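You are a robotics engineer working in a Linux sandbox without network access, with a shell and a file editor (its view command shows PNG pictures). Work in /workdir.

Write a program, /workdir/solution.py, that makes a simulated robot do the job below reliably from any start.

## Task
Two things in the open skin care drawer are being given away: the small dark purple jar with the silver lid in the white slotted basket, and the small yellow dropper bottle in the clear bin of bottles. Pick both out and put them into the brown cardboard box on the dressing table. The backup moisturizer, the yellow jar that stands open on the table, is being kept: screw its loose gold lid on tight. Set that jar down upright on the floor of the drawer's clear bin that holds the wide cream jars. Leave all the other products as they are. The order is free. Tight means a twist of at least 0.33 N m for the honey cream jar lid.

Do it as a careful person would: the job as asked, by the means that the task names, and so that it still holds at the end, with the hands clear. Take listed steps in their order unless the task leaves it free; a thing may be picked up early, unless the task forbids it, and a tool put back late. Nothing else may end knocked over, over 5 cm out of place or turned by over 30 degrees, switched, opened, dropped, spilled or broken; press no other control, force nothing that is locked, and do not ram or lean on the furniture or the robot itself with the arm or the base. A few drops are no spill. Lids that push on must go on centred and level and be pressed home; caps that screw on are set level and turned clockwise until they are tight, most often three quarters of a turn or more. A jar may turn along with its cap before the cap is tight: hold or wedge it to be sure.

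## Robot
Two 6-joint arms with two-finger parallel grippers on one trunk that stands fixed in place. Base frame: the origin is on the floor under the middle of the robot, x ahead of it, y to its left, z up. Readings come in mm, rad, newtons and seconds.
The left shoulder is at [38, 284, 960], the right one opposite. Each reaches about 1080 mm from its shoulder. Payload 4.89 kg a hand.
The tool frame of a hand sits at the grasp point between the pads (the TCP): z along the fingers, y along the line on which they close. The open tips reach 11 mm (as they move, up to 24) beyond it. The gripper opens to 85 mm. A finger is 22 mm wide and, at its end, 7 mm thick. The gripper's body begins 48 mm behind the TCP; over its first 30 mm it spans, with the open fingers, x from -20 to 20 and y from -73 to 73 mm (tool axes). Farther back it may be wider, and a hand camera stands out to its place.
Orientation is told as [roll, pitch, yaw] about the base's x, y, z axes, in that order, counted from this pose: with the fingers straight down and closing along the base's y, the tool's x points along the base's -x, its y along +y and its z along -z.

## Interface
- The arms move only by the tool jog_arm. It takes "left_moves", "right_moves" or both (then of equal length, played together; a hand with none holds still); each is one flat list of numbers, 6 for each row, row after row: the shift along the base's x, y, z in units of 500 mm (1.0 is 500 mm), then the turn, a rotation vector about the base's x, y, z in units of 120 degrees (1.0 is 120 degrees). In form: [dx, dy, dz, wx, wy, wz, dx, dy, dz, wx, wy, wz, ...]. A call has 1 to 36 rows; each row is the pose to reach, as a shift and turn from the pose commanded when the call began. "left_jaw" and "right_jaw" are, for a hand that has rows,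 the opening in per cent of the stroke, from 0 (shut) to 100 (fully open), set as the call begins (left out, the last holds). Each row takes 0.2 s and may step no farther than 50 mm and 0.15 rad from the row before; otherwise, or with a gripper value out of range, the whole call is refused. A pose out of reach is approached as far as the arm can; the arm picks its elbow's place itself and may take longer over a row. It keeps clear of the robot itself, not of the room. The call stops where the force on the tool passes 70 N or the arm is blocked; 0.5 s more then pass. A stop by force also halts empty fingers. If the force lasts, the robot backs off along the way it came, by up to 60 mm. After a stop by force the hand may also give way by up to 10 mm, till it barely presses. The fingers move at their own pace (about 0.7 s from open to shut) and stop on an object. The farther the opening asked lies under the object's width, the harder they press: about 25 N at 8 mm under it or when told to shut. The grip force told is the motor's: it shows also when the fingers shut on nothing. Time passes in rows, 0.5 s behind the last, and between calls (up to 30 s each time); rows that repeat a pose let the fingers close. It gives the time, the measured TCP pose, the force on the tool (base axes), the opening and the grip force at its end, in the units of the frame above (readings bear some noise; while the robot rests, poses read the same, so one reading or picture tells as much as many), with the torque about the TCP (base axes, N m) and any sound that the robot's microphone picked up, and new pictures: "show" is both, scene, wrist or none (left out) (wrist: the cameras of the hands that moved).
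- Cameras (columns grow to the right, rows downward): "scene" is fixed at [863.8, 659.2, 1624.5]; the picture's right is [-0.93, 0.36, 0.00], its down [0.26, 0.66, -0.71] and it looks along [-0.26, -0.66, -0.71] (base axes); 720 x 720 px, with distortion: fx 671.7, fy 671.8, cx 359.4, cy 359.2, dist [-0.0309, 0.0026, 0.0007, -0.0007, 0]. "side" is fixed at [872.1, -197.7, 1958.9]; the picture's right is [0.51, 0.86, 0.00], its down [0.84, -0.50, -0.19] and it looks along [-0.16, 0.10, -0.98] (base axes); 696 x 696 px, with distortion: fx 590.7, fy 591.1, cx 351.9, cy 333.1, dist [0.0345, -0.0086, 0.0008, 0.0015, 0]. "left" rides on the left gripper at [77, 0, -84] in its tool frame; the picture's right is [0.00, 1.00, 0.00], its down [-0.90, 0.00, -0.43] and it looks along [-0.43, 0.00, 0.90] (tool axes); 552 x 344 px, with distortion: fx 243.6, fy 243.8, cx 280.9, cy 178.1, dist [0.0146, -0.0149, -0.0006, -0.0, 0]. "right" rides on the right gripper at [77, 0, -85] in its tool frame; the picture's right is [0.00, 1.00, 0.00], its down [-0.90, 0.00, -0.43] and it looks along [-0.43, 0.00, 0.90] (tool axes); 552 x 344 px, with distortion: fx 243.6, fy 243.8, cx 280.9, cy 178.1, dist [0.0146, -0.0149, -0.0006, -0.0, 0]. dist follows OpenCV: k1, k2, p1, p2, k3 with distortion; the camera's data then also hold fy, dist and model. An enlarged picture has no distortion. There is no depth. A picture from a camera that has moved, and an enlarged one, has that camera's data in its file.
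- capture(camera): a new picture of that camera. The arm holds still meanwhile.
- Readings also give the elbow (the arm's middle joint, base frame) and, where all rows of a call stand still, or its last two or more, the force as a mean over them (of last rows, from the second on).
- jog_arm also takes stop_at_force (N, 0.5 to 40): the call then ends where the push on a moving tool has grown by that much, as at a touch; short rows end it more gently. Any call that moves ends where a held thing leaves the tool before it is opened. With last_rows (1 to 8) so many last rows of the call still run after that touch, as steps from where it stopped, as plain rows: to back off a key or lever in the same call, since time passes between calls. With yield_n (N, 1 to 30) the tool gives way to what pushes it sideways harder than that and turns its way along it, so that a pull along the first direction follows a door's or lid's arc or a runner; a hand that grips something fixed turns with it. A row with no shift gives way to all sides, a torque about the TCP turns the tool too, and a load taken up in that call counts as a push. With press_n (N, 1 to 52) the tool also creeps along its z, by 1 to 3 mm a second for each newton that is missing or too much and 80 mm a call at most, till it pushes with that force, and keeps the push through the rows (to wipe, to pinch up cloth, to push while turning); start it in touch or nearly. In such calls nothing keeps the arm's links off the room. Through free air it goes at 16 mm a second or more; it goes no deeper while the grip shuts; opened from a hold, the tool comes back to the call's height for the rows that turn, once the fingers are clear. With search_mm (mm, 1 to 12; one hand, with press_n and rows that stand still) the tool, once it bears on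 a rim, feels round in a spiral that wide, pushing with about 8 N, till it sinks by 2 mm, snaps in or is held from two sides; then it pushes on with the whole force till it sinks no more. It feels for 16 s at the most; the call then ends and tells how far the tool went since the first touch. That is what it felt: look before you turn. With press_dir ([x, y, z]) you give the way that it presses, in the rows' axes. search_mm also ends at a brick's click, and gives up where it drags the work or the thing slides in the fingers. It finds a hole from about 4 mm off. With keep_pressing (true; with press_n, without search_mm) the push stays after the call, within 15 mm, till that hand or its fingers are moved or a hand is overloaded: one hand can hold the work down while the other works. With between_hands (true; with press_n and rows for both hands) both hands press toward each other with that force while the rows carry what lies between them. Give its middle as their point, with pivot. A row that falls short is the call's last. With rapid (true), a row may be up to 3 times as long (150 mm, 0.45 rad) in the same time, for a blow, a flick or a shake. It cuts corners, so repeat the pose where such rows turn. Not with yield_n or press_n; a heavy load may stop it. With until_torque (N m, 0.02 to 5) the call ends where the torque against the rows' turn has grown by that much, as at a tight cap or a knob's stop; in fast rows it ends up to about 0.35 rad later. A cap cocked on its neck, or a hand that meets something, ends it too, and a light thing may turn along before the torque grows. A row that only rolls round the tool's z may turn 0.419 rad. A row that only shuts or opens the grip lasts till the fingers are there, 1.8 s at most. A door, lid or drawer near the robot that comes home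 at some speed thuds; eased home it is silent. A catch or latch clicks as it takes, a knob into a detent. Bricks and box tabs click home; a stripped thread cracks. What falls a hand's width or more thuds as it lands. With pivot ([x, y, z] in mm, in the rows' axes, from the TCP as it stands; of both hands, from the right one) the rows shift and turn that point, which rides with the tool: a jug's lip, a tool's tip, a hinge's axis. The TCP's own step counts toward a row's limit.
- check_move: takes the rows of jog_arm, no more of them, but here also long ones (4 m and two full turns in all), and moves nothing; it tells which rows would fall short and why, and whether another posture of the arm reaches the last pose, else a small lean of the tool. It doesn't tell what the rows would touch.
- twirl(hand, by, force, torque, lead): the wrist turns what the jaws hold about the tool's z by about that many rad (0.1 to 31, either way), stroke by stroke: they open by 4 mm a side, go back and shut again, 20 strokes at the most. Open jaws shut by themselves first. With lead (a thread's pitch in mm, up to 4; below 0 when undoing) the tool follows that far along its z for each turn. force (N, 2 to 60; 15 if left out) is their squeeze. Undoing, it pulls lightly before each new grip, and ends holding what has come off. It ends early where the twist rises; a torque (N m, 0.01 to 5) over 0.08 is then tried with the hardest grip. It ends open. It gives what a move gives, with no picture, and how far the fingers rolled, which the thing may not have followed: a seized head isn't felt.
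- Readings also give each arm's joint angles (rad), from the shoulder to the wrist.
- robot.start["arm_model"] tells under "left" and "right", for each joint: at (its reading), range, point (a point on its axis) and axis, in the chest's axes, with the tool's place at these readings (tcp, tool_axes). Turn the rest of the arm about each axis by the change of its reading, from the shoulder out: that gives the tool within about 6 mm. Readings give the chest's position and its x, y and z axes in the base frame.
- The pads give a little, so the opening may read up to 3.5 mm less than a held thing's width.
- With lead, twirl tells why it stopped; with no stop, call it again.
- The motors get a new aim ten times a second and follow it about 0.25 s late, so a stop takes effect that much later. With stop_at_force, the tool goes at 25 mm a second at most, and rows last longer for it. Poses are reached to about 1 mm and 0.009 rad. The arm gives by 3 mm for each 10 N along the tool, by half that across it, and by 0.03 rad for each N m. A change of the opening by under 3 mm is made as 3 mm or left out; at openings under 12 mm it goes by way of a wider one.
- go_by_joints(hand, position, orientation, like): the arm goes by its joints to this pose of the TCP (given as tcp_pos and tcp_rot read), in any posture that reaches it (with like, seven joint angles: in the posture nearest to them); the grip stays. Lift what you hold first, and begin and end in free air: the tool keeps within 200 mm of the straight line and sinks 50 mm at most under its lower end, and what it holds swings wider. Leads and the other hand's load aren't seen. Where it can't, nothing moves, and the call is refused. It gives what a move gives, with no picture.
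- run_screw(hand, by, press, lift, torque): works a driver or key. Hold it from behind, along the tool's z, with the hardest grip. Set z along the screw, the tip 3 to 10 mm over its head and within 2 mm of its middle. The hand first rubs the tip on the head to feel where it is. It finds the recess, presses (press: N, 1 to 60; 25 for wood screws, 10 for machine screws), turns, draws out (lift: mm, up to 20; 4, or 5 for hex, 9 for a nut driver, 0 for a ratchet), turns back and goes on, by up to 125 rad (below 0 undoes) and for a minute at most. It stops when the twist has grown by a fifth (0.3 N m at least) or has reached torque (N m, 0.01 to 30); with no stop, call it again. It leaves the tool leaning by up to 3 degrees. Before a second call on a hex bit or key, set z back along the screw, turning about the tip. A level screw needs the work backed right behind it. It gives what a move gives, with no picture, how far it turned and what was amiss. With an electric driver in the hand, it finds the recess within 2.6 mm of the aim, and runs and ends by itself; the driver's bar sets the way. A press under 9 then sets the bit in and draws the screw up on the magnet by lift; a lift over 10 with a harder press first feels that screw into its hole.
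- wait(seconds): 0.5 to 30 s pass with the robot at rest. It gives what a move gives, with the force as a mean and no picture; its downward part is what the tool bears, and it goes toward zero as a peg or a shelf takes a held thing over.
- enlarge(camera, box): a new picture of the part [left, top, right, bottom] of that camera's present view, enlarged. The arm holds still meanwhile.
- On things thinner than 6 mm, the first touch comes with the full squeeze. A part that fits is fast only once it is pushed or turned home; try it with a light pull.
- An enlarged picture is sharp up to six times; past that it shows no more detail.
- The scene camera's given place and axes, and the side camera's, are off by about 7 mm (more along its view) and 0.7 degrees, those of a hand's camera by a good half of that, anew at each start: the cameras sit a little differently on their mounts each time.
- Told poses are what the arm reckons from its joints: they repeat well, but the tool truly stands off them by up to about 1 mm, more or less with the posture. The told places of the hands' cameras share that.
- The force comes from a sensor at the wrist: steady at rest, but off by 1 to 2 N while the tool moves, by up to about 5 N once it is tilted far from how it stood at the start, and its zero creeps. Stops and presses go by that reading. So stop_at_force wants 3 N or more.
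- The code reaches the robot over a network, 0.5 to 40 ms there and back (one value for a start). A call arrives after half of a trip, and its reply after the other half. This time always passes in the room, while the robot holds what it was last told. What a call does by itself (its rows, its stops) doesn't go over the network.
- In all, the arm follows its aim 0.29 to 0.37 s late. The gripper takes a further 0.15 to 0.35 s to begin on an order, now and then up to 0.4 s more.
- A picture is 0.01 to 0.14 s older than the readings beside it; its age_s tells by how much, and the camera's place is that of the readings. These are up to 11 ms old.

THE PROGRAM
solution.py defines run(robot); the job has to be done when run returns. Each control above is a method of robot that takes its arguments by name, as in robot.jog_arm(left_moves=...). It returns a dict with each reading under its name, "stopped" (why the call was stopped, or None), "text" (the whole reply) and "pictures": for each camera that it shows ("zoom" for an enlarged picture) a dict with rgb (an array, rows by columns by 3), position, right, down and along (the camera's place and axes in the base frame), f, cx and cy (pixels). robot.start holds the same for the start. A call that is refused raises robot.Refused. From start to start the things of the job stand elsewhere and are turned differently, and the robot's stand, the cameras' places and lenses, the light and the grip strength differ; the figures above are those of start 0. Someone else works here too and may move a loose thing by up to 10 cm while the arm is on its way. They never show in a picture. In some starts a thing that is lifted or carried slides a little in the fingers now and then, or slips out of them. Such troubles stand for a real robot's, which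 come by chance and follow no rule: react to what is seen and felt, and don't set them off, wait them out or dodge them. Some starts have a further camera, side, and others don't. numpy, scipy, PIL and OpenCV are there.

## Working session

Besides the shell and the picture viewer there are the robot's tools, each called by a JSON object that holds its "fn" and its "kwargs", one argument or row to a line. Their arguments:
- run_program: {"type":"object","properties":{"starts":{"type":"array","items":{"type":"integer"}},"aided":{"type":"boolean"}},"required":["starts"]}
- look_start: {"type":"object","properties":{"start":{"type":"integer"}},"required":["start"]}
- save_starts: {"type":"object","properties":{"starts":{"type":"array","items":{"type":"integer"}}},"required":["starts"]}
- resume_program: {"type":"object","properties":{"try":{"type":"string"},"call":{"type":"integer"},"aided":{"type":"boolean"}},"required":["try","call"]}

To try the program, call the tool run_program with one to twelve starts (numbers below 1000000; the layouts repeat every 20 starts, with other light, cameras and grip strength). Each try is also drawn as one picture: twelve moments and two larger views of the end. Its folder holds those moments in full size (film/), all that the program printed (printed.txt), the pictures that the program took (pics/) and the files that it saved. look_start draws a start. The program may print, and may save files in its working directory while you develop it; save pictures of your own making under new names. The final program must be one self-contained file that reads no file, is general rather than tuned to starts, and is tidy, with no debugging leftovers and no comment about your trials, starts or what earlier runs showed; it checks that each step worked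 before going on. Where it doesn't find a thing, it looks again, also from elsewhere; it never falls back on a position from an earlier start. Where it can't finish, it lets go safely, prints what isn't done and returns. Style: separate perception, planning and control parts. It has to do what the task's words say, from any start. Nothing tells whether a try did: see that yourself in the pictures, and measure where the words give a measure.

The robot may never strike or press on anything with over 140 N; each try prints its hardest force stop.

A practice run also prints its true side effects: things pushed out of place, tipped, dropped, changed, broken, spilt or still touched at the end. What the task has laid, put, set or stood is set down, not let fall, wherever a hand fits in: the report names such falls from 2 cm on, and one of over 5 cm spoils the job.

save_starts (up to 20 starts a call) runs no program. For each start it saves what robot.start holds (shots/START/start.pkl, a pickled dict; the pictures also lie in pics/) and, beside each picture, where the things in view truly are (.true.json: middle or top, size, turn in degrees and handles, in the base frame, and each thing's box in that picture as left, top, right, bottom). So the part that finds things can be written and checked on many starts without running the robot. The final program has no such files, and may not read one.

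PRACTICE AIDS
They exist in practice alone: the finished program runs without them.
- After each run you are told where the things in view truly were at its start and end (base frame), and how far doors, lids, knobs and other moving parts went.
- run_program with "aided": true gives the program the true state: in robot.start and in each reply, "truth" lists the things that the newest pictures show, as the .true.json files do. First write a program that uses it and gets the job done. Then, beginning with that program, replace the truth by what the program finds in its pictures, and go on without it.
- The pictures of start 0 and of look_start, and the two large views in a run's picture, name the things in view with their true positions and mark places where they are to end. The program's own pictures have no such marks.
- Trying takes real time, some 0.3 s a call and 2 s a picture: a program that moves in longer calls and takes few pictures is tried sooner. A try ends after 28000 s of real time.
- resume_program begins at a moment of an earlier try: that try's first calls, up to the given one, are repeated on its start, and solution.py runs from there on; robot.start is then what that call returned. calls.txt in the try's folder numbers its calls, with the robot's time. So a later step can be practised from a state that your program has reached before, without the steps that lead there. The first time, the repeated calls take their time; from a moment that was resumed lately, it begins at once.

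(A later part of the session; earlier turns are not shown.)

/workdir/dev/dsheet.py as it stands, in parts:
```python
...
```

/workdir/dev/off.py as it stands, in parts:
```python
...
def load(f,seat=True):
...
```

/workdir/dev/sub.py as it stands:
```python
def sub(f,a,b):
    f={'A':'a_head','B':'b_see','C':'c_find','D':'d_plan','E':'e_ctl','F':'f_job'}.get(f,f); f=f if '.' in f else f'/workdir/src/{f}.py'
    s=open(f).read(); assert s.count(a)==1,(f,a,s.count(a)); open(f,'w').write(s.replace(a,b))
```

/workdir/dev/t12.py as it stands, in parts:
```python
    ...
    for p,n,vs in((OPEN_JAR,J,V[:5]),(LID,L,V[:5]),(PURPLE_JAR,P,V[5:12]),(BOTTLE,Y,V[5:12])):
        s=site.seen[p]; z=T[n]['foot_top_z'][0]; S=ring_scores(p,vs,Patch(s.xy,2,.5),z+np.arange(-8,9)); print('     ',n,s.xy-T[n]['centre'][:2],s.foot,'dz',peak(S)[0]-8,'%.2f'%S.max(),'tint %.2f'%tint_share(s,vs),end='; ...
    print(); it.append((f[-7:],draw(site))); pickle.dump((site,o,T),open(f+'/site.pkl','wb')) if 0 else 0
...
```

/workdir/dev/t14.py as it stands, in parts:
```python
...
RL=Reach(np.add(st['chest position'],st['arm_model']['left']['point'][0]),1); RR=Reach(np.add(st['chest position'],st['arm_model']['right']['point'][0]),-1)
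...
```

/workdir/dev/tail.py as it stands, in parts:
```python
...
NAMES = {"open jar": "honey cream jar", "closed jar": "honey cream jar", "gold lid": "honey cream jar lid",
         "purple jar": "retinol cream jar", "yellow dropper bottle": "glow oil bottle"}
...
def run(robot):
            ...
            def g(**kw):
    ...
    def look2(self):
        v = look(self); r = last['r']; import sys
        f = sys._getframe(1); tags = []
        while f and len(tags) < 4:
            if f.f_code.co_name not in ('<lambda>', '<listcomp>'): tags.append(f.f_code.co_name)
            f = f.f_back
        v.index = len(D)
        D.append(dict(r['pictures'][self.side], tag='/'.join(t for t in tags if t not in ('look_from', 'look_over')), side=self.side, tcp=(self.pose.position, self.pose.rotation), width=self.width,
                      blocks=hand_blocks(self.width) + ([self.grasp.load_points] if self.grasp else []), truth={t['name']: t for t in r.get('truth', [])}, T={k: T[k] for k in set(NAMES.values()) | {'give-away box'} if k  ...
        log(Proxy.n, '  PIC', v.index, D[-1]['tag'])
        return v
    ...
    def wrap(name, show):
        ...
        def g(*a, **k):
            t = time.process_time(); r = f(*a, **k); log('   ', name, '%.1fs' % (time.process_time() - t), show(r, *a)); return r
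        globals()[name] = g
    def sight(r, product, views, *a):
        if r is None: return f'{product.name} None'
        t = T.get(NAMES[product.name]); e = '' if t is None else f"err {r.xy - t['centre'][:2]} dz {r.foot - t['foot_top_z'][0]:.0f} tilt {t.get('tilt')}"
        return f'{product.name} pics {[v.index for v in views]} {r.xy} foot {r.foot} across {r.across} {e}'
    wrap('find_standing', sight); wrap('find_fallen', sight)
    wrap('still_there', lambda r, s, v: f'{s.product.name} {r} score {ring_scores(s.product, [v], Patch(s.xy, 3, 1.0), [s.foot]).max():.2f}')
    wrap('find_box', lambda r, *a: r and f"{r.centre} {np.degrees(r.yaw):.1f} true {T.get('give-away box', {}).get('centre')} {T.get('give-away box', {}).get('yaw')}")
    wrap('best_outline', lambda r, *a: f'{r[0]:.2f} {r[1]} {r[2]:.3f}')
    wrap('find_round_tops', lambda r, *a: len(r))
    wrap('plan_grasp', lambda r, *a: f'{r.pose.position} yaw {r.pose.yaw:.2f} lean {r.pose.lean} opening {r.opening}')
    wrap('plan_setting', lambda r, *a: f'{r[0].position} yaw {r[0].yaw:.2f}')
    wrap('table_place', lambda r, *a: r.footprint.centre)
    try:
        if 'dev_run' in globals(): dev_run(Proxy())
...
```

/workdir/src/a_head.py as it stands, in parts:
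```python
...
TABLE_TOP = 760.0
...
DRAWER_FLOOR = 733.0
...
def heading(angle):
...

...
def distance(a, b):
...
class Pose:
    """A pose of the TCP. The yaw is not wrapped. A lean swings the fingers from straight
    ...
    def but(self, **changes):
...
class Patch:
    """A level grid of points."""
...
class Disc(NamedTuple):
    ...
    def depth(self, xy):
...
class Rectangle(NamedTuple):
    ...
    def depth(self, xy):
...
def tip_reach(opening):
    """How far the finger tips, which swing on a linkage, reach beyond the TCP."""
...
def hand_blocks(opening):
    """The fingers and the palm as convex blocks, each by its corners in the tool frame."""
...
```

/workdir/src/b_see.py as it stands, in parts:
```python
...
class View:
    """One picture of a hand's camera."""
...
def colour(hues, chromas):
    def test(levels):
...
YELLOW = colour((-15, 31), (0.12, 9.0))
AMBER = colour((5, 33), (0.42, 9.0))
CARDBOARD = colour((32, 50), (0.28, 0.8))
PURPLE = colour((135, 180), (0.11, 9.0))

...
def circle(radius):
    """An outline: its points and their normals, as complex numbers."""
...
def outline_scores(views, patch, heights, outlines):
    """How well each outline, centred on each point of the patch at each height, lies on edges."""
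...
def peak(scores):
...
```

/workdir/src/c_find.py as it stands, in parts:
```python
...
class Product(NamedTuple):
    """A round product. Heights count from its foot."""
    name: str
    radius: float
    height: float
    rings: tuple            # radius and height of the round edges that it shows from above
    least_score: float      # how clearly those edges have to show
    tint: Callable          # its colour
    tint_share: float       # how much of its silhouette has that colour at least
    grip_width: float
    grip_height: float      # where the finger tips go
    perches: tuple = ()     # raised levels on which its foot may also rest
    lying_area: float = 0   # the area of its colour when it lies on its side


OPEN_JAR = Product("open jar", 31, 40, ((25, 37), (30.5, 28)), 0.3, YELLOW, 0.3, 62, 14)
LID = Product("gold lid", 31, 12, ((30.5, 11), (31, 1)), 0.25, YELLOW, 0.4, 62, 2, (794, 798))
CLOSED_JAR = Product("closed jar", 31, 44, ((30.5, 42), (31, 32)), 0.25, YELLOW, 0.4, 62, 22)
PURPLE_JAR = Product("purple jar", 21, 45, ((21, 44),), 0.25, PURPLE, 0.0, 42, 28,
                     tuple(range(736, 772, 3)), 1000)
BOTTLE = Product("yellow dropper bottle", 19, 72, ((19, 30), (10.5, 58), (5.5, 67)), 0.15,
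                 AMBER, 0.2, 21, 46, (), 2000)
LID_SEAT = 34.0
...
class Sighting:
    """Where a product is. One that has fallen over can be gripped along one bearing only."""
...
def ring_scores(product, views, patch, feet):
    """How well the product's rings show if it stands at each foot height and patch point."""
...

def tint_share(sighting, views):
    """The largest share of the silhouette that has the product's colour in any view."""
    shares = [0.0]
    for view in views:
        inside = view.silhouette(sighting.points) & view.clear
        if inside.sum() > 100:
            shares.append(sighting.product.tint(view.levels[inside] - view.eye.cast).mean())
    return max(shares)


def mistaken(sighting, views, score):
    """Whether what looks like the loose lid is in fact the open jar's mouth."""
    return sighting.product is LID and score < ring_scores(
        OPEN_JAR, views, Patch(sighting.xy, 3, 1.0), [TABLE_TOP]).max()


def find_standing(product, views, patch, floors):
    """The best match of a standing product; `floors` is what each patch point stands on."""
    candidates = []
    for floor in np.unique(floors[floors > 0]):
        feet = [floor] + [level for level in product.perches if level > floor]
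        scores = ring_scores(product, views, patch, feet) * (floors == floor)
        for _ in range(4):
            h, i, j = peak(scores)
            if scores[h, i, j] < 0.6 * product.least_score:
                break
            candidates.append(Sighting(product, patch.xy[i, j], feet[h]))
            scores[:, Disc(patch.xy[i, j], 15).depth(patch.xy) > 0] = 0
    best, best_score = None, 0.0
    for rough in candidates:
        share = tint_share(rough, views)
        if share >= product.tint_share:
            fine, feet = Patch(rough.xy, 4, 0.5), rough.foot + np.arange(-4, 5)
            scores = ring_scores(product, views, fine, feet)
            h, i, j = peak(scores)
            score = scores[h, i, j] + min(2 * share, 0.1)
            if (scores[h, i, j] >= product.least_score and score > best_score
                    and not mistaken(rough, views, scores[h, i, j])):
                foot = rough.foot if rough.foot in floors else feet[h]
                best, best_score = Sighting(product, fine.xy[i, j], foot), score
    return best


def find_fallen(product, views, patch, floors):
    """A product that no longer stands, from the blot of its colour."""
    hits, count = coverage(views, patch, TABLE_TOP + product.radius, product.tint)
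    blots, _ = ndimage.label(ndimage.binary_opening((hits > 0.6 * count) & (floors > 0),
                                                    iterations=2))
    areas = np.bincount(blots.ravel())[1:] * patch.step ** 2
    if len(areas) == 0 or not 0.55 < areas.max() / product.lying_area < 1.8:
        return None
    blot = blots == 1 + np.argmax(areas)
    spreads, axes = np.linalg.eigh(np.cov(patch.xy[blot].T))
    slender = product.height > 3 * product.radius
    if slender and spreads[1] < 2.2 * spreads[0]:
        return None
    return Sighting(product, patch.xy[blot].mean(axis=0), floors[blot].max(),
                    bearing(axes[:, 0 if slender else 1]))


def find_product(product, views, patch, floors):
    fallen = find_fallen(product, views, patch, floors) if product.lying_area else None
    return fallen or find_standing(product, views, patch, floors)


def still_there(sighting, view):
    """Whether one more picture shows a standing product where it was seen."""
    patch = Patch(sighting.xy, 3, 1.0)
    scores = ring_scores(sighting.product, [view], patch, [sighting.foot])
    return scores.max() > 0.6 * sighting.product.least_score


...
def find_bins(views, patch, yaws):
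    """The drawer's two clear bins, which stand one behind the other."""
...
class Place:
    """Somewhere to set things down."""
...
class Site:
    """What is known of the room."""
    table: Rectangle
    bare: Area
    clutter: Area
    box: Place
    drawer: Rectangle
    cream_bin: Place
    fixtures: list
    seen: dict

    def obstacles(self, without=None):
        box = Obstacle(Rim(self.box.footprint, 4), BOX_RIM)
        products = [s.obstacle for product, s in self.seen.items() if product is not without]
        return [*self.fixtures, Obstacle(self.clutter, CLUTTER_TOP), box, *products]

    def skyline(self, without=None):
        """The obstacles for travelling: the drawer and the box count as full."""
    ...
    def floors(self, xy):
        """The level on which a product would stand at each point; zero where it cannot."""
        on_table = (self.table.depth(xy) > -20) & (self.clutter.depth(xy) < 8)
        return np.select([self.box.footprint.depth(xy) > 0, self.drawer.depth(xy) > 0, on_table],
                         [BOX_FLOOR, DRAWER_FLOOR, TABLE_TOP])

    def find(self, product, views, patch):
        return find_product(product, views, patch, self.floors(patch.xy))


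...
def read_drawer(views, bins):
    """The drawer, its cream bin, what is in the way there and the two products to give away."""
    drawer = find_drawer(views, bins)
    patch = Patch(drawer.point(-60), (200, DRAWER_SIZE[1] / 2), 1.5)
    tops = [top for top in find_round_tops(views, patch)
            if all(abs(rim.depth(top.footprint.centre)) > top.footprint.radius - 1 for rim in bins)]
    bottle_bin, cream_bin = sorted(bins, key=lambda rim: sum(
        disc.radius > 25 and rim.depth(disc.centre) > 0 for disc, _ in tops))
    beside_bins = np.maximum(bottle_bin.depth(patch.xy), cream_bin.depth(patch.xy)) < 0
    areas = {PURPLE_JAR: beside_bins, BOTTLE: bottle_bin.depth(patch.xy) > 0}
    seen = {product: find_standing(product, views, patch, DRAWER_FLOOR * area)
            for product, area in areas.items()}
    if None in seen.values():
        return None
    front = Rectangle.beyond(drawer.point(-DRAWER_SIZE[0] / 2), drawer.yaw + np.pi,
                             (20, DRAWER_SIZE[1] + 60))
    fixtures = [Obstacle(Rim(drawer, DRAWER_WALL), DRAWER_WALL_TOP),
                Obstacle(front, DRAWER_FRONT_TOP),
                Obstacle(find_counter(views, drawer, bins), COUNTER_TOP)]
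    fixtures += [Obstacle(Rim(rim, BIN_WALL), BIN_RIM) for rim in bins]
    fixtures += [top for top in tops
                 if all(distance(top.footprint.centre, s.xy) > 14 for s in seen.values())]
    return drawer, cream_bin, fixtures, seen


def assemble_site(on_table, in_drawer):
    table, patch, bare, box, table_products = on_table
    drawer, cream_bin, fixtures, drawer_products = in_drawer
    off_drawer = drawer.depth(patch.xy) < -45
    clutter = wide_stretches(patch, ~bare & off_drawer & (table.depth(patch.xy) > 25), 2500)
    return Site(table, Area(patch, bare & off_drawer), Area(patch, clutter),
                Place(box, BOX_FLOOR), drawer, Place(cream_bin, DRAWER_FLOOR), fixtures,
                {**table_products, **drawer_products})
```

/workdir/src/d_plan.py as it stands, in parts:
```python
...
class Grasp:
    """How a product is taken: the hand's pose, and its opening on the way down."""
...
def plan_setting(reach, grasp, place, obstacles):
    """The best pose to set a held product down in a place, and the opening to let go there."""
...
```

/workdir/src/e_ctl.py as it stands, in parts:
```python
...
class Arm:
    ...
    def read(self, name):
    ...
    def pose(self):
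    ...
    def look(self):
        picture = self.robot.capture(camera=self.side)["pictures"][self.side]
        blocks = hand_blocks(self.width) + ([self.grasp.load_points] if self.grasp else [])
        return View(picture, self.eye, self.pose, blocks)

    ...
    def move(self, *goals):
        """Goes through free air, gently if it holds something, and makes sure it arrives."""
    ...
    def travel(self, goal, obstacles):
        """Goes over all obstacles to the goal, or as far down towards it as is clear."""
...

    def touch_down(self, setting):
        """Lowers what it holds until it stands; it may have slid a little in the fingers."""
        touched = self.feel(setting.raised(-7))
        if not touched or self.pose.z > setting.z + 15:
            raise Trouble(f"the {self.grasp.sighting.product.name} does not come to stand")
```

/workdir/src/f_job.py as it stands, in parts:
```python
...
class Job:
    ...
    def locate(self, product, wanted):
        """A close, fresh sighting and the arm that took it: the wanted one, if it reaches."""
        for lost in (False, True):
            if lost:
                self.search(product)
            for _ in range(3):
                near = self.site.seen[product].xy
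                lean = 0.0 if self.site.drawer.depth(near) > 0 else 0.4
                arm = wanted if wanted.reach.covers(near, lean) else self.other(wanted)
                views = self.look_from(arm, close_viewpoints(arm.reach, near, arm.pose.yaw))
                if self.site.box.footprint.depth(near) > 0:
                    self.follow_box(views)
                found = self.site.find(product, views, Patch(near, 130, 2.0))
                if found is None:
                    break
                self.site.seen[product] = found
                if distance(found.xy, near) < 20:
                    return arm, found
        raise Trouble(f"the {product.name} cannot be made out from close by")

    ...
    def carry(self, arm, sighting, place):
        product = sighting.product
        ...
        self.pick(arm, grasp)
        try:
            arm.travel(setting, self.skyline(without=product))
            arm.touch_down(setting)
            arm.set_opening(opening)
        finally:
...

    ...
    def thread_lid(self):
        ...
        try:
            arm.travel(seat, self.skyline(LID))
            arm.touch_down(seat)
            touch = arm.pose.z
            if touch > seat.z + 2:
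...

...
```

{"fn": "resume_program", "kwargs": {
  "try": "020_start34",
  "call": 89,
  "aided": true
}}

```text
start 34: the program ran to its end; ended at 260 s after 5 calls; force stops 0; side effects: spare is still touched; spare/cap is still touched; picture: runs/021_start34/film.png
truly, at the start (base frame, mm): retinol cream jar middle [707.0, 179.0, 779.0], turned 0.0 degrees; give-away box middle [774.0, -466.0, 805.0], turned 115.0 degrees; glow oil bottle middle [767.0, 338.0, 757.0], turned -90.0 degrees; honey cream jar middle [888.0, -19.0, 780.0], turned -150.0 degrees; cream bin top [568.0, 335.0, 734.0], turned -90.0 degrees; rose lotion bottle cap middle [619.0, 246.0, 807.0], turned -90.0 degrees; neck cream jar lid middle [527.0, 260.0, 790.0], turned -90.0 degrees; renewing serum bottle dropper middle [672.0, 248.0, 786.0], turned -90.0 degrees; vitamin serum bottle cap middle [671.0, 283.0, 802.0], turned -90.0 degrees; neck cream jar middle [527.0, 260.0, 764.0], turned -90.0 degrees; lip scrub jar lid middle [642.0, 197.0, 775.0], turned 111.0 degrees; lip care stick middle [537.0, 191.0, 750.0], turned -96.0 degrees; lip shine stick middle [546.0, 207.0, 750.0], turned 92.0 degrees; long lip serum pen middle [559.0, 166.0, 753.0], turned -93.0 degrees; rose lotion bottle middle [619.0, 246.0, 768.0], turned -90.0 degrees; essence bottle cap middle [715.0, 251.0, 809.0], turned -90.0 degrees
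truly, at the end (base frame, mm): retinol cream jar middle [708.0, 179.0, 779.0], turned 0.0 degrees; give-away box middle [774.0, -466.0, 805.0], turned 115.0 degrees; glow oil bottle middle [768.0, 338.0, 757.0], turned -90.0 degrees; honey cream jar middle [543.0, 375.0, 796.0], turned 32.0 degrees; cream bin top [569.0, 335.0, 734.0], turned -90.0 degrees; honey cream jar lid middle [543.0, 375.0, 813.0], turned -122.0 degrees; cream spatula middle [601.0, 356.0, 780.0], turned -62.0 degrees; plumping cream jar lid middle [601.0, 356.0, 771.0], turned -90.0 degrees; barrier cream jar lid middle [597.0, 415.0, 776.0], turned -90.0 degrees; cream bin middle [569.0, 335.0, 757.0], turned -90.0 degrees; plumping cream jar middle [601.0, 356.0, 755.0], turned -90.0 degrees; barrier cream jar middle [597.0, 415.0, 757.0], turned -90.0 degrees; neck cream jar lid middle [528.0, 260.0, 790.0], turned -90.0 degrees; neck cream jar middle [528.0, 260.0, 764.0], turned -90.0 degrees; skin care drawer middle [637.0, 302.0, 755.0], slid to 444.1 (shut 0.0, open 445.0); metal mist bottle middle [670.0, 381.0, 749.0], turned 179.0 degrees
truly, parts that move: skin care drawer slides from 0 (shut) to 445 (open) mm: 445 at the start, 444.1 to 445 on the way, 444.1 at the end
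hover [537.3 374.7 891.8] [('cream jar', [543.0, 375.0, 865.0], 0, [845.0, 885.0]), ('m jar lid', [543.0, 375.0, 882.0], 0, [876.0, 888.0]), ('m jar lid', [600.0, 356.0, 771.0], 0, [762.0, 779.0])]
835 [537.1 375.2 835. ] [('cream jar', [543.0, 375.0, 808.0], 0, [788.0, 828.0]), ('m jar lid', [543.0, 375.0, 825.0], 0, [819.0, 831.0]), ('m jar lid', [600.0, 356.0, 771.0], 0, [762.0, 779.0])]
touch [537.5 375.  823. ] [('cream jar', [543.0, 375.0, 796.0], 1, [776.0, 816.0]), ('m jar lid', [543.0, 375.0, 813.0], 1, [807.0, 820.0]), ('m jar lid', [601.0, 356.0, 771.0], 0, [762.0, 779.0])]
```

View /workdir/dev/a.png

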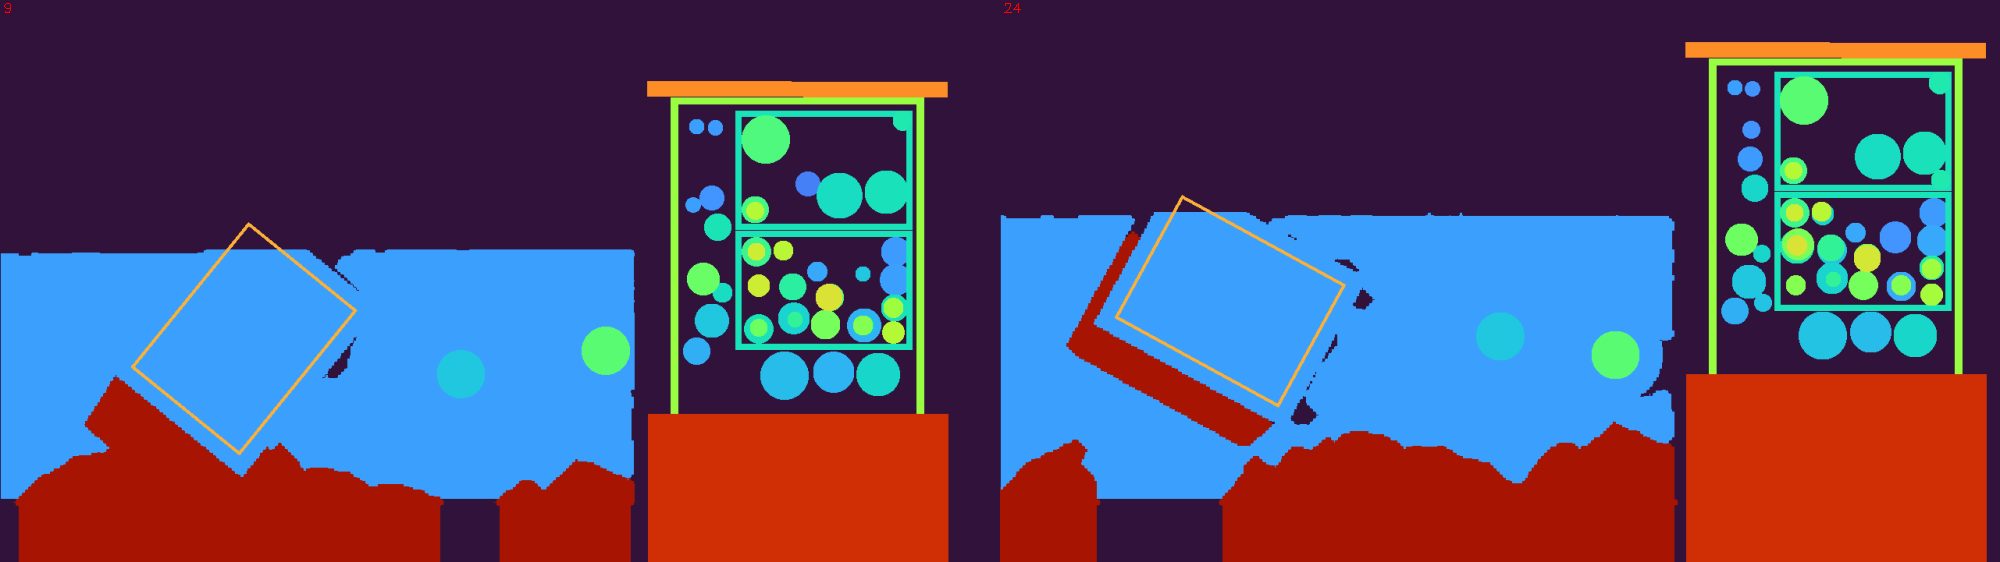

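```bash
cd /workdir && cat > dev/t16.py <<'E'
exec(open('/workdir/dev/t12.py').read().split("if __name__")[0])
for s,i,c in ((9,33,(826.3,-10.3)),(24,38,(820,-21))):
    V,T,e=load(f'runs/020_start{s}'); p=Patch(c,130,2.0); vs=V[i:i+2]
    feet=[760,763,766,769]; S=ring_scores(PURPLE_JAR,vs,p,feet); h,a,b=peak(S); print(S.max(),feet[h],p.xy[a,b])
    print(find_standing(PURPLE_JAR,vs,p,np.full(p.shape,760.)))
    F=ring_scores(PURPLE_JAR,vs,Patch(c,4,.5),760+np.arange(-4,5)); print(F.max(axis=(1,2)))
    for r in (19.5,20,20.5,21,21.5): print(r,outline_scores(vs,Patch(c,4,.5),np.arange(797,807.),[circle(r)]).max(axis=(1,2,3)))
E
python dev/t16.py; grep -n "eyes" runs/020_start9/log.txt | cut -c1-400
```

```text
0.29894516 760 [828.3 -18.3]
None
[0.43 0.44 0.45 0.46 0.45 0.44 0.42 0.4  0.38]
19.5 [0.34 0.35 0.35 0.36 0.37 0.38 0.39 0.4  0.4  0.42]
20 [0.39 0.4  0.41 0.42 0.43 0.44 0.45 0.45 0.46 0.46]
20.5 [0.41 0.42 0.42 0.43 0.45 0.46 0.47 0.48 0.49 0.49]
21 [0.4  0.4  0.42 0.43 0.44 0.45 0.46 0.45 0.44 0.42]
21.5 [0.38 0.38 0.39 0.39 0.39 0.38 0.37 0.37 0.36 0.35]
0.29274395 760 [824. -29.]
None
[0.44 0.45 0.46 0.47 0.47 0.46 0.43 0.41 0.39]
19.5 [0.33 0.34 0.35 0.37 0.38 0.4  0.41 0.43 0.44 0.46]
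20 [0.4  0.42 0.44 0.45 0.46 0.46 0.47 0.47 0.48 0.5 ]
20.5 [0.44 0.45 0.46 0.46 0.46 0.47 0.49 0.5  0.5  0.5 ]
21 [0.43 0.44 0.44 0.44 0.45 0.46 0.47 0.47 0.46 0.43]
21.5 [0.41 0.4  0.41 0.41 0.41 0.41 0.4  0.39 0.38 0.36]
241:eyes {'left': {'shift': array([-2.05,  4.46,  7.07]), 'turn': array([-0., -0., -0.]), 'cast': array([ 0.02,  0.  , -0.04], dtype=float32)}, 'right': {'shift': array([1.73, 1.29, 1.41]), 'turn': array([-0.  , -0.01,  0.  ]), 'cast': array([-0.01,  0.  ,  0.02], dtype=float32)}}
```

```bash
cd /workdir && python - <<'E'
exec(open('dev/sub.py').read())
sub('B','PURPLE = colour(','SILVER = colour((-180, 180), (0.0, 0.2))\nPURPLE = colour(')
sub('C','''    tint: Callable          # its colour
''','''    tint: Callable          # its colour from above
''')
sub('C','''    lying_area: float = 0   # the area of its colour when it lies on its side
''','''    flank: Callable = None  # the colour of its side, if it can fall over
    lying_area: float = 0   # the area of that colour when it lies
''')
sub('C','''((21, 44),), 0.25, PURPLE, 0.0, 42, 28,
                     tuple(range(736, 772, 3)), 1000)''','''((20.7, 44),), 0.25, SILVER, 0.45, 42, 28,
                     tuple(range(736, 772, 3)), PURPLE, 1000)''')
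sub('C','AMBER, 0.2, 21, 46, (), 2000)','AMBER, 0.2, 21, 46, (), AMBER, 2000)')
sub('C','''def tint_share(sighting, views):
    """The largest share of the silhouette that has the product's colour in any view."""''','''def colour_share(sighting, views, test):
    """The largest share of a product's silhouette that has a colour in any view."""''')
sub('C','sighting.product.tint(view.levels[inside]','test(view.levels[inside]')
s=open('src/c_find.py').read()
a=s.index('    best, best_score = None, 0.0\n    for rough'); b=s.index('def find_fallen')
s=s[:a]+'''    best, best_merit = None, 0.0
    for rough in candidates:
        if colour_share(rough, views, product.tint) < product.tint_share:
            continue
        score, found = refine(rough, views, 10, 4)
        merit = score + min(2 * colour_share(found, views, product.flank or product.tint), 0.1)
        if score >= product.least_score and merit > best_merit and not mistaken(found, views, score):
            best = replace(found, foot=rough.foot) if rough.foot in floors else found
            best_merit = merit
    return best


'''+s[b:]
s=s.replace('''def mistaken(''','''def refine(sighting, views, span, rise):
    """The best match close to a sighting, and its score."""
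    patch, feet = Patch(sighting.xy, span, 0.5), sighting.foot + np.arange(-rise, rise + 1)
    scores = ring_scores(sighting.product, views, patch, feet)
    h, i, j = peak(scores)
    return scores[h, i, j], replace(sighting, xy=patch.xy[i, j], foot=feet[h])


def mistaken(''')
s=s.replace('''    return sighting.product is LID and score < ring_scores(
        OPEN_JAR, views, Patch(sighting.xy, 3, 1.0), [TABLE_TOP]).max()
''','''    jar = Sighting(OPEN_JAR, sighting.xy, TABLE_TOP)
    return sighting.product is LID and score < refine(jar, views, 3, 0)[0]
''')
s=s.replace('''    patch = Patch(sighting.xy, 3, 1.0)
    scores = ring_scores(sighting.product, [view], patch, [sighting.foot])
    return scores.max() > 0.6 * sighting.product.least_score
''','''    return refine(sighting, [view], 3, 0)[0] > 0.6 * sighting.product.least_score


def slide_in_fingers(grasp, pose, view):
    """How far a held product has slid along the pads, as a level shift."""
    sighting = grasp.sighting
    if not sighting.standing:
        return np.zeros(2)
    expected = replace(sighting, xy=pose.xy, foot=sighting.foot + pose.z - grasp.pose.z - 4)
    score, found = refine(expected, [view], 12, 7)
    slide = (found.xy - pose.xy) @ heading(pose.yaw)
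    return slide * heading(pose.yaw) * (score > sighting.product.least_score and abs(slide) > 2)
''')
s=s.replace('TABLE_TOP + product.radius, product.tint)','TABLE_TOP + product.radius, product.flank)').replace('if product.lying_area else None','if product.flank else None')
s=s.replace('''        on_table = (self.table.depth(xy) > -20) & (self.clutter.depth(xy) < 8)
''','''        on_table = (self.bare.depth(xy) > -25) & (self.clutter.depth(xy) < 0)
''')
open('src/c_find.py','w').write(s)
sub('E','''        blocks = hand_blocks(self.width) + ([self.grasp.load_points] if self.grasp else [])
        return View(picture, self.eye, self.pose, blocks)''','''        return View(picture, self.eye, self.pose, hand_blocks(self.width))''')
sub('E','''    def touch_down(self, setting):
        """Lowers what it holds until it stands; it may have slid a little in the fingers."""
        touched''','''    def set_down(self, setting, obstacles):
        """Carries what it holds to its place, allows for a slide in the fingers on the way, and
        lowers it until it stands."""
        self.travel(setting, obstacles)
        slide = slide_in_fingers(self.grasp, self.pose, self.look())
        if slide.any():
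            setting = setting.but(xy=setting.xy - slide)
            self.move(setting.but(z=self.pose.z))
        touched''')
sub('F','''            arm.travel(setting, self.skyline(without=product))
            arm.touch_down(setting)
''','''            arm.set_down(setting, self.skyline(without=product))
''')
sub('F','''            arm.travel(seat, self.skyline(LID))
            arm.touch_down(seat)
''','''            arm.set_down(seat, self.skyline(without=LID))
''')
sub('dev/tail.py'," + ([self.grasp.load_points] if self.grasp else []), truth",", truth")
sub('dev/tail.py',"""score {ring_scores(s.product, [v], Patch(s.xy, 3, 1.0), [s.foot]).max():.2f}')""","""score {refine(s, [v], 3, 0)[0]:.2f}')
    def slid(r, g, pose, v):
        s = g.sighting; t = T.get(NAMES[s.product.name]); z = s.foot + pose.z - g.pose.z
        sc, f = refine(replace(s, xy=pose.xy, foot=z - 4), [v], 12, 7); h = heading(pose.yaw)
        return f"{s.product.name} pic {v.index} {r} score {sc:.2f} along {(f.xy - pose.xy) @ h:.1f} dz {f.foot - z:.1f}" + (f" true {(t['centre'][:2] - pose.xy) @ h:.1f} dz {t['foot_top_z'][0] - z:.1f} tilt {t['tilt']}" if t else '')
    wrap('slide_in_fingers', slid)""")
sub('dev/t12.py',"tint_share(s,vs)","colour_share(s,vs,p.tint)")
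E
cat > dev/t17.py <<'E'
exec(open('/workdir/dev/off.py').read())
for f in sorted(glob.glob('runs/019*')+glob.glob('runs/020*')):
    V,T,e=load(f); c=np.array(T[P]['centre'][:2]); o=np.array(T['cream bin'].get('top',T['cream bin'].get('centre'))[:2])
    sets=[V[5:12]]+[V[i:i+2] for i in range(12,len(V)-1) if 'locate' in V[i].tag and distance(V[i].tcp[:2],c)<55 and distance(V[i+1].tcp[:2],c)<55 and 'locate' in V[i+1].tag][:1]
    for vs in sets:
        p=Patch(c,130,1.5); fl=733.*((p.xy[...,1]>o[1]-190)); feet=[733]+list(PURPLE_JAR.perches); S=ring_scores(PURPLE_JAR,vs,p,feet)*(fl>0); out=[]
        for _ in range(4):
            h,i,j=peak(S); sc,s=refine(Sighting(PURPLE_JAR,p.xy[i,j],feet[h]),vs,10,4); S[:,Disc(p.xy[i,j],15).depth(p.xy)>0]=0
            out.append('(%3.0f,%3.0f,%d) %.2f s%.2f p%.2f'%(*(s.xy-c),s.foot,sc,colour_share(s,vs,SILVER),colour_share(s,vs,PURPLE)))
        print(f[-2:],len(vs),' | '.join(out[:3]))
E
python dev/t17.py
```

```text
t0 7 (  0,  0,757) 0.69 s1.00 p0.13 | (-62, 17,729) 0.53 s0.47 p0.00 | (-36, 66,749) 0.37 s1.00 p0.00
t0 2 (  0,  1,762) 0.61 s1.00 p0.00 | ( 52, 10,732) 0.48 s0.20 p0.00 | (-38, 72,746) 0.39 s0.99 p0.00
32 7 (  0, -1,759) 0.77 s1.00 p0.04 | (-86, 66,738) 0.46 s1.00 p0.00 | (-62, 16,729) 0.55 s0.40 p0.00
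32 2 (  2,  0,763) 0.59 s1.00 p0.00 | (-36, 72,743) 0.51 s0.99 p0.00 | ( 56, 12,729) 0.48 s0.17 p0.00
33 7 (  0,  0,758) 0.68 s1.00 p0.09 | (-63, 17,729) 0.54 s0.42 p0.00 | (-38, 68,750) 0.42 s0.99 p0.00
33 2 (  0,  0,762) 0.60 s1.00 p0.01 | ( 52, 10,731) 0.51 s0.12 p0.00 | (-38, 70,745) 0.40 s0.99 p0.00
34 7 ( -0,  2,757) 0.79 s0.99 p0.07 | (-63, 19,729) 0.49 s0.41 p0.00 | (-40, 72,757) 0.38 s0.99 p0.00
34 2 (  0,  0,762) 0.66 s1.00 p0.00 | ( 51, 12,736) 0.50 s0.21 p0.00 | (-38, 71,745) 0.45 s0.99 p0.00
40 7 (  0, -2,758) 0.74 s1.00 p0.10 | (-62, 16,729) 0.53 s0.47 p0.00 | ( 50, 14,737) 0.45 s0.71 p0.00
40 2 (  2,  0,762) 0.65 s1.00 p0.01 | ( 53, 11,735) 0.49 s0.22 p0.00 | (-34, 70,745) 0.43 s1.00 p0.00
t9 7 (  0,  0,758) 0.71 s1.00 p0.10 | (-62, 18,729) 0.55 s0.44 p0.00 | (-38, 69,755) 0.37 s1.00 p0.01
t9 2 (  1,  1,760) 0.63 s0.99 p0.01 | ( 55, 10,729) 0.46 s0.11 p0.00 | (-37, 72,743) 0.42 s0.98 p0.00
t0 7 (  0,  0,757) 0.69 s1.00 p0.13 | (-62, 16,729) 0.54 s0.47 p0.00 | (-38, 66,751) 0.36 s1.00 p0.00
t0 2 (  0,  0,761) 0.60 s0.99 p0.02 | ( 54, 10,729) 0.48 s0.11 p0.00 | (-38, 70,743) 0.38 s0.99 p0.00
21 7 (  2,  2,759) 0.78 s1.00 p0.06 | (-36, 68,752) 0.43 s1.00 p0.00 | (-61, 18,729) 0.54 s0.42 p0.00
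21 2 (  2,  1,760) 0.64 s1.00 p0.00 | ( 52, 12,739) 0.48 s0.16 p0.00 | (-36, 70,744) 0.40 s1.00 p0.00
22 7 (  0,  0,759) 0.68 s1.00 p0.06 | (-62, 17,729) 0.53 s0.43 p0.00 | ( 52,117,729) 0.50 s0.98 p0.00
22 2 (  0, -1,760) 0.61 s0.97 p0.00 | ( 54, 10,729) 0.48 s0.16 p0.00 | (-37, 70,742) 0.42 s0.97 p0.00
24 7 (  0,  0,759) 0.81 s1.00 p0.02 | (-62, 17,729) 0.58 s0.42 p0.00 | (-38, 70,757) 0.43 s1.00 p0.01
24 2 (  2,  0,761) 0.71 s1.00 p0.02 | ( 55, 10,729) 0.49 s0.11 p0.00 | (-58, 16,736) 0.42 s0.23 p0.00
25 7 (  0,  0,758) 0.77 s1.00 p0.08 | (  8, 72,738) 0.47 s1.00 p0.00 | (-63, 17,729) 0.56 s0.39 p0.00
25 2 (  0,  0,762) 0.62 s1.00 p0.00 | ( 54, 10,729) 0.50 s0.09 p0.00 | (-36, 71,749) 0.45 s1.00 p0.00
33 7 ( -1,  2,757) 0.67 s1.00 p0.08 | (-62, 18,729) 0.49 s0.43 p0.00 | (-39, 68,747) 0.40 s1.00 p0.00
33 2 ( -0,  1,761) 0.66 s0.99 p0.01 | ( 51, 10,732) 0.54 s0.13 p0.00 | (-38, 71,743) 0.35 s0.98 p0.00
34 7 (  0,  1,757) 0.80 s0.99 p0.06 | (-63, 18,729) 0.49 s0.42 p0.00 | (-40, 72,757) 0.39 s0.99 p0.00
34 2 ( 50, 13,739) 0.46 s0.15 p0.00 | (  0,  1,759) 0.62 s0.98 p0.00 | (-38, 72,742) 0.37 s0.98 p0.00
t9 7 (  0,  1,758) 0.70 s1.00 p0.09 | (-62, 18,729) 0.53 s0.44 p0.00 | (-36, 67,751) 0.39 s1.00 p0.01
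t9 2 (  1,  1,760) 0.67 s0.99 p0.02 | ( 54, 10,729) 0.46 s0.12 p0.00 | (-36, 72,743) 0.42 s0.98 p0.00
```

```bash
cd /workdir && python - <<'E'
exec(open('dev/sub.py').read())
sub('C','SILVER, 0.45,','SILVER, 0.7,')
sub('C','''    cream_bin: Place
    fixtures''','''    cream_bin: Place
    bottle_bin: Rectangle
    fixtures''')
sub('C','''        return find_product(product, views, patch, self.floors(patch.xy))
''','''        floors = self.floors(patch.xy)
        if product is not BOTTLE:
            floors[self.bottle_bin.depth(patch.xy) > 0] = 0
        return find_product(product, views, patch, floors)
''')
sub('C','return drawer, cream_bin, fixtures, seen','return drawer, cream_bin, bottle_bin, fixtures, seen')
sub('C','drawer, cream_bin, fixtures, drawer_products = in_drawer','drawer, cream_bin, bottle_bin, fixtures, drawer_products = in_drawer')
sub('C','Place(cream_bin, DRAWER_FLOOR), fixtures,\n                {','Place(cream_bin, DRAWER_FLOOR), bottle_bin,\n                fixtures, {')
sub('F','Patch(near, 130, 2.0)','Patch(near, 130, 1.5)')
sub('C','0.25, YELLOW, 0.4, 62, 22)','0.25, YELLOW, 0.4, 62, 26)')
E
cat > dev/t18.py <<'E'
exec(open('/workdir/dev/t14.py').read().split("for f in")[0])
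for f in sorted(glob.glob(sys.argv[1])):
    V,T,e=load(f); o=np.array(T['cream bin'].get('top',T['cream bin'].get('centre'))[:2])
    bins=find_bins(V[5:12],Patch(o+[77,0],20,1.0),np.linspace(-.05,.05,21)); dr,cb,bb,fx,seen=read_drawer(V[5:12],bins)
    s=Sighting(CLOSED_JAR,o+[157,-330],760.); print(f[-2:],[(*np.round(d.centre-o),d.radius,t) for d,t in fx if isinstance(d,Disc) and cb.depth(d.centre)>0 and d.centre[1]>o[1]-50],end=' ')
    g=Grasp(s,Pose(s.xy,s.tip_height+tip_reach(62),-.4),85); q,op=plan_setting(RL,g,Place(cb,733.),fx); r=q.xy-o
    print('->',r,'%.2f'%q.yaw,'true gaps %.1f %.1f %.1f'%(distance(r,(32,21.5))-61,distance(r,(28,80))-57.5,71.5+r[0]-31))
E
python dev/t18.py 'runs/020*'
```

```text
t0 [(27.0, 77.0, 26.5, 780.0), (32.0, 18.0, 29.5, 780.0), (60.0, 100.0, 14.5, 786.0)] -> [-31.  39.] 2.94 true gaps 4.4 14.3 9.5
21 [(29.0, 80.0, 28.0, 780.0), (33.0, 20.0, 31.0, 778.0), (62.0, 101.0, 14.5, 784.0), (-63.0, 100.0, 14.5, 784.0)] -> [-32.    36.62] 3.01 true gaps 4.8 16.5 8.5
22 [(28.0, 79.0, 28.0, 782.0), (32.0, 19.0, 29.5, 780.0), (62.0, 100.0, 13.0, 788.0), (25.0, -23.0, 14.5, 768.0), (22.0, -23.0, 16.0, 750.0)] -> [-30.  38.] 2.96 true gaps 3.2 14.1 10.5
24 [(28.0, 79.0, 28.0, 780.0), (32.0, 19.0, 29.5, 780.0), (62.0, 100.0, 13.0, 786.0), (-62.0, 98.0, 14.5, 786.0)] -> [-30.  36.] 3.01 true gaps 2.7 15.3 10.5
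25 [(26.0, 77.0, 26.5, 782.0), (30.0, 20.0, 29.5, 782.0), (-64.0, 100.0, 14.5, 788.0)] -> [-32.  36.] 3.08 true gaps 4.6 16.9 8.5
33 [(28.0, 79.0, 28.0, 780.0), (30.0, 19.0, 29.5, 778.0), (64.0, 103.0, 10.0, 784.0), (-66.0, 100.0, 11.5, 786.0)] -> [-31.  37.] 3.03 true gaps 3.9 15.5 9.5
34 [(27.0, 78.0, 26.5, 780.0), (32.0, 20.0, 29.5, 780.0), (60.0, 101.0, 14.5, 786.0)] -> [-31.  37.] 3.06 true gaps 3.9 15.5 9.5
t9 [(28.0, 80.0, 28.0, 782.0), (32.0, 20.0, 29.5, 780.0), (18.0, -20.0, 16.0, 750.0), (-64.0, 101.0, 13.0, 786.0)] -> [-30.  39.] 3.04 true gaps 3.4 13.5 10.5
```

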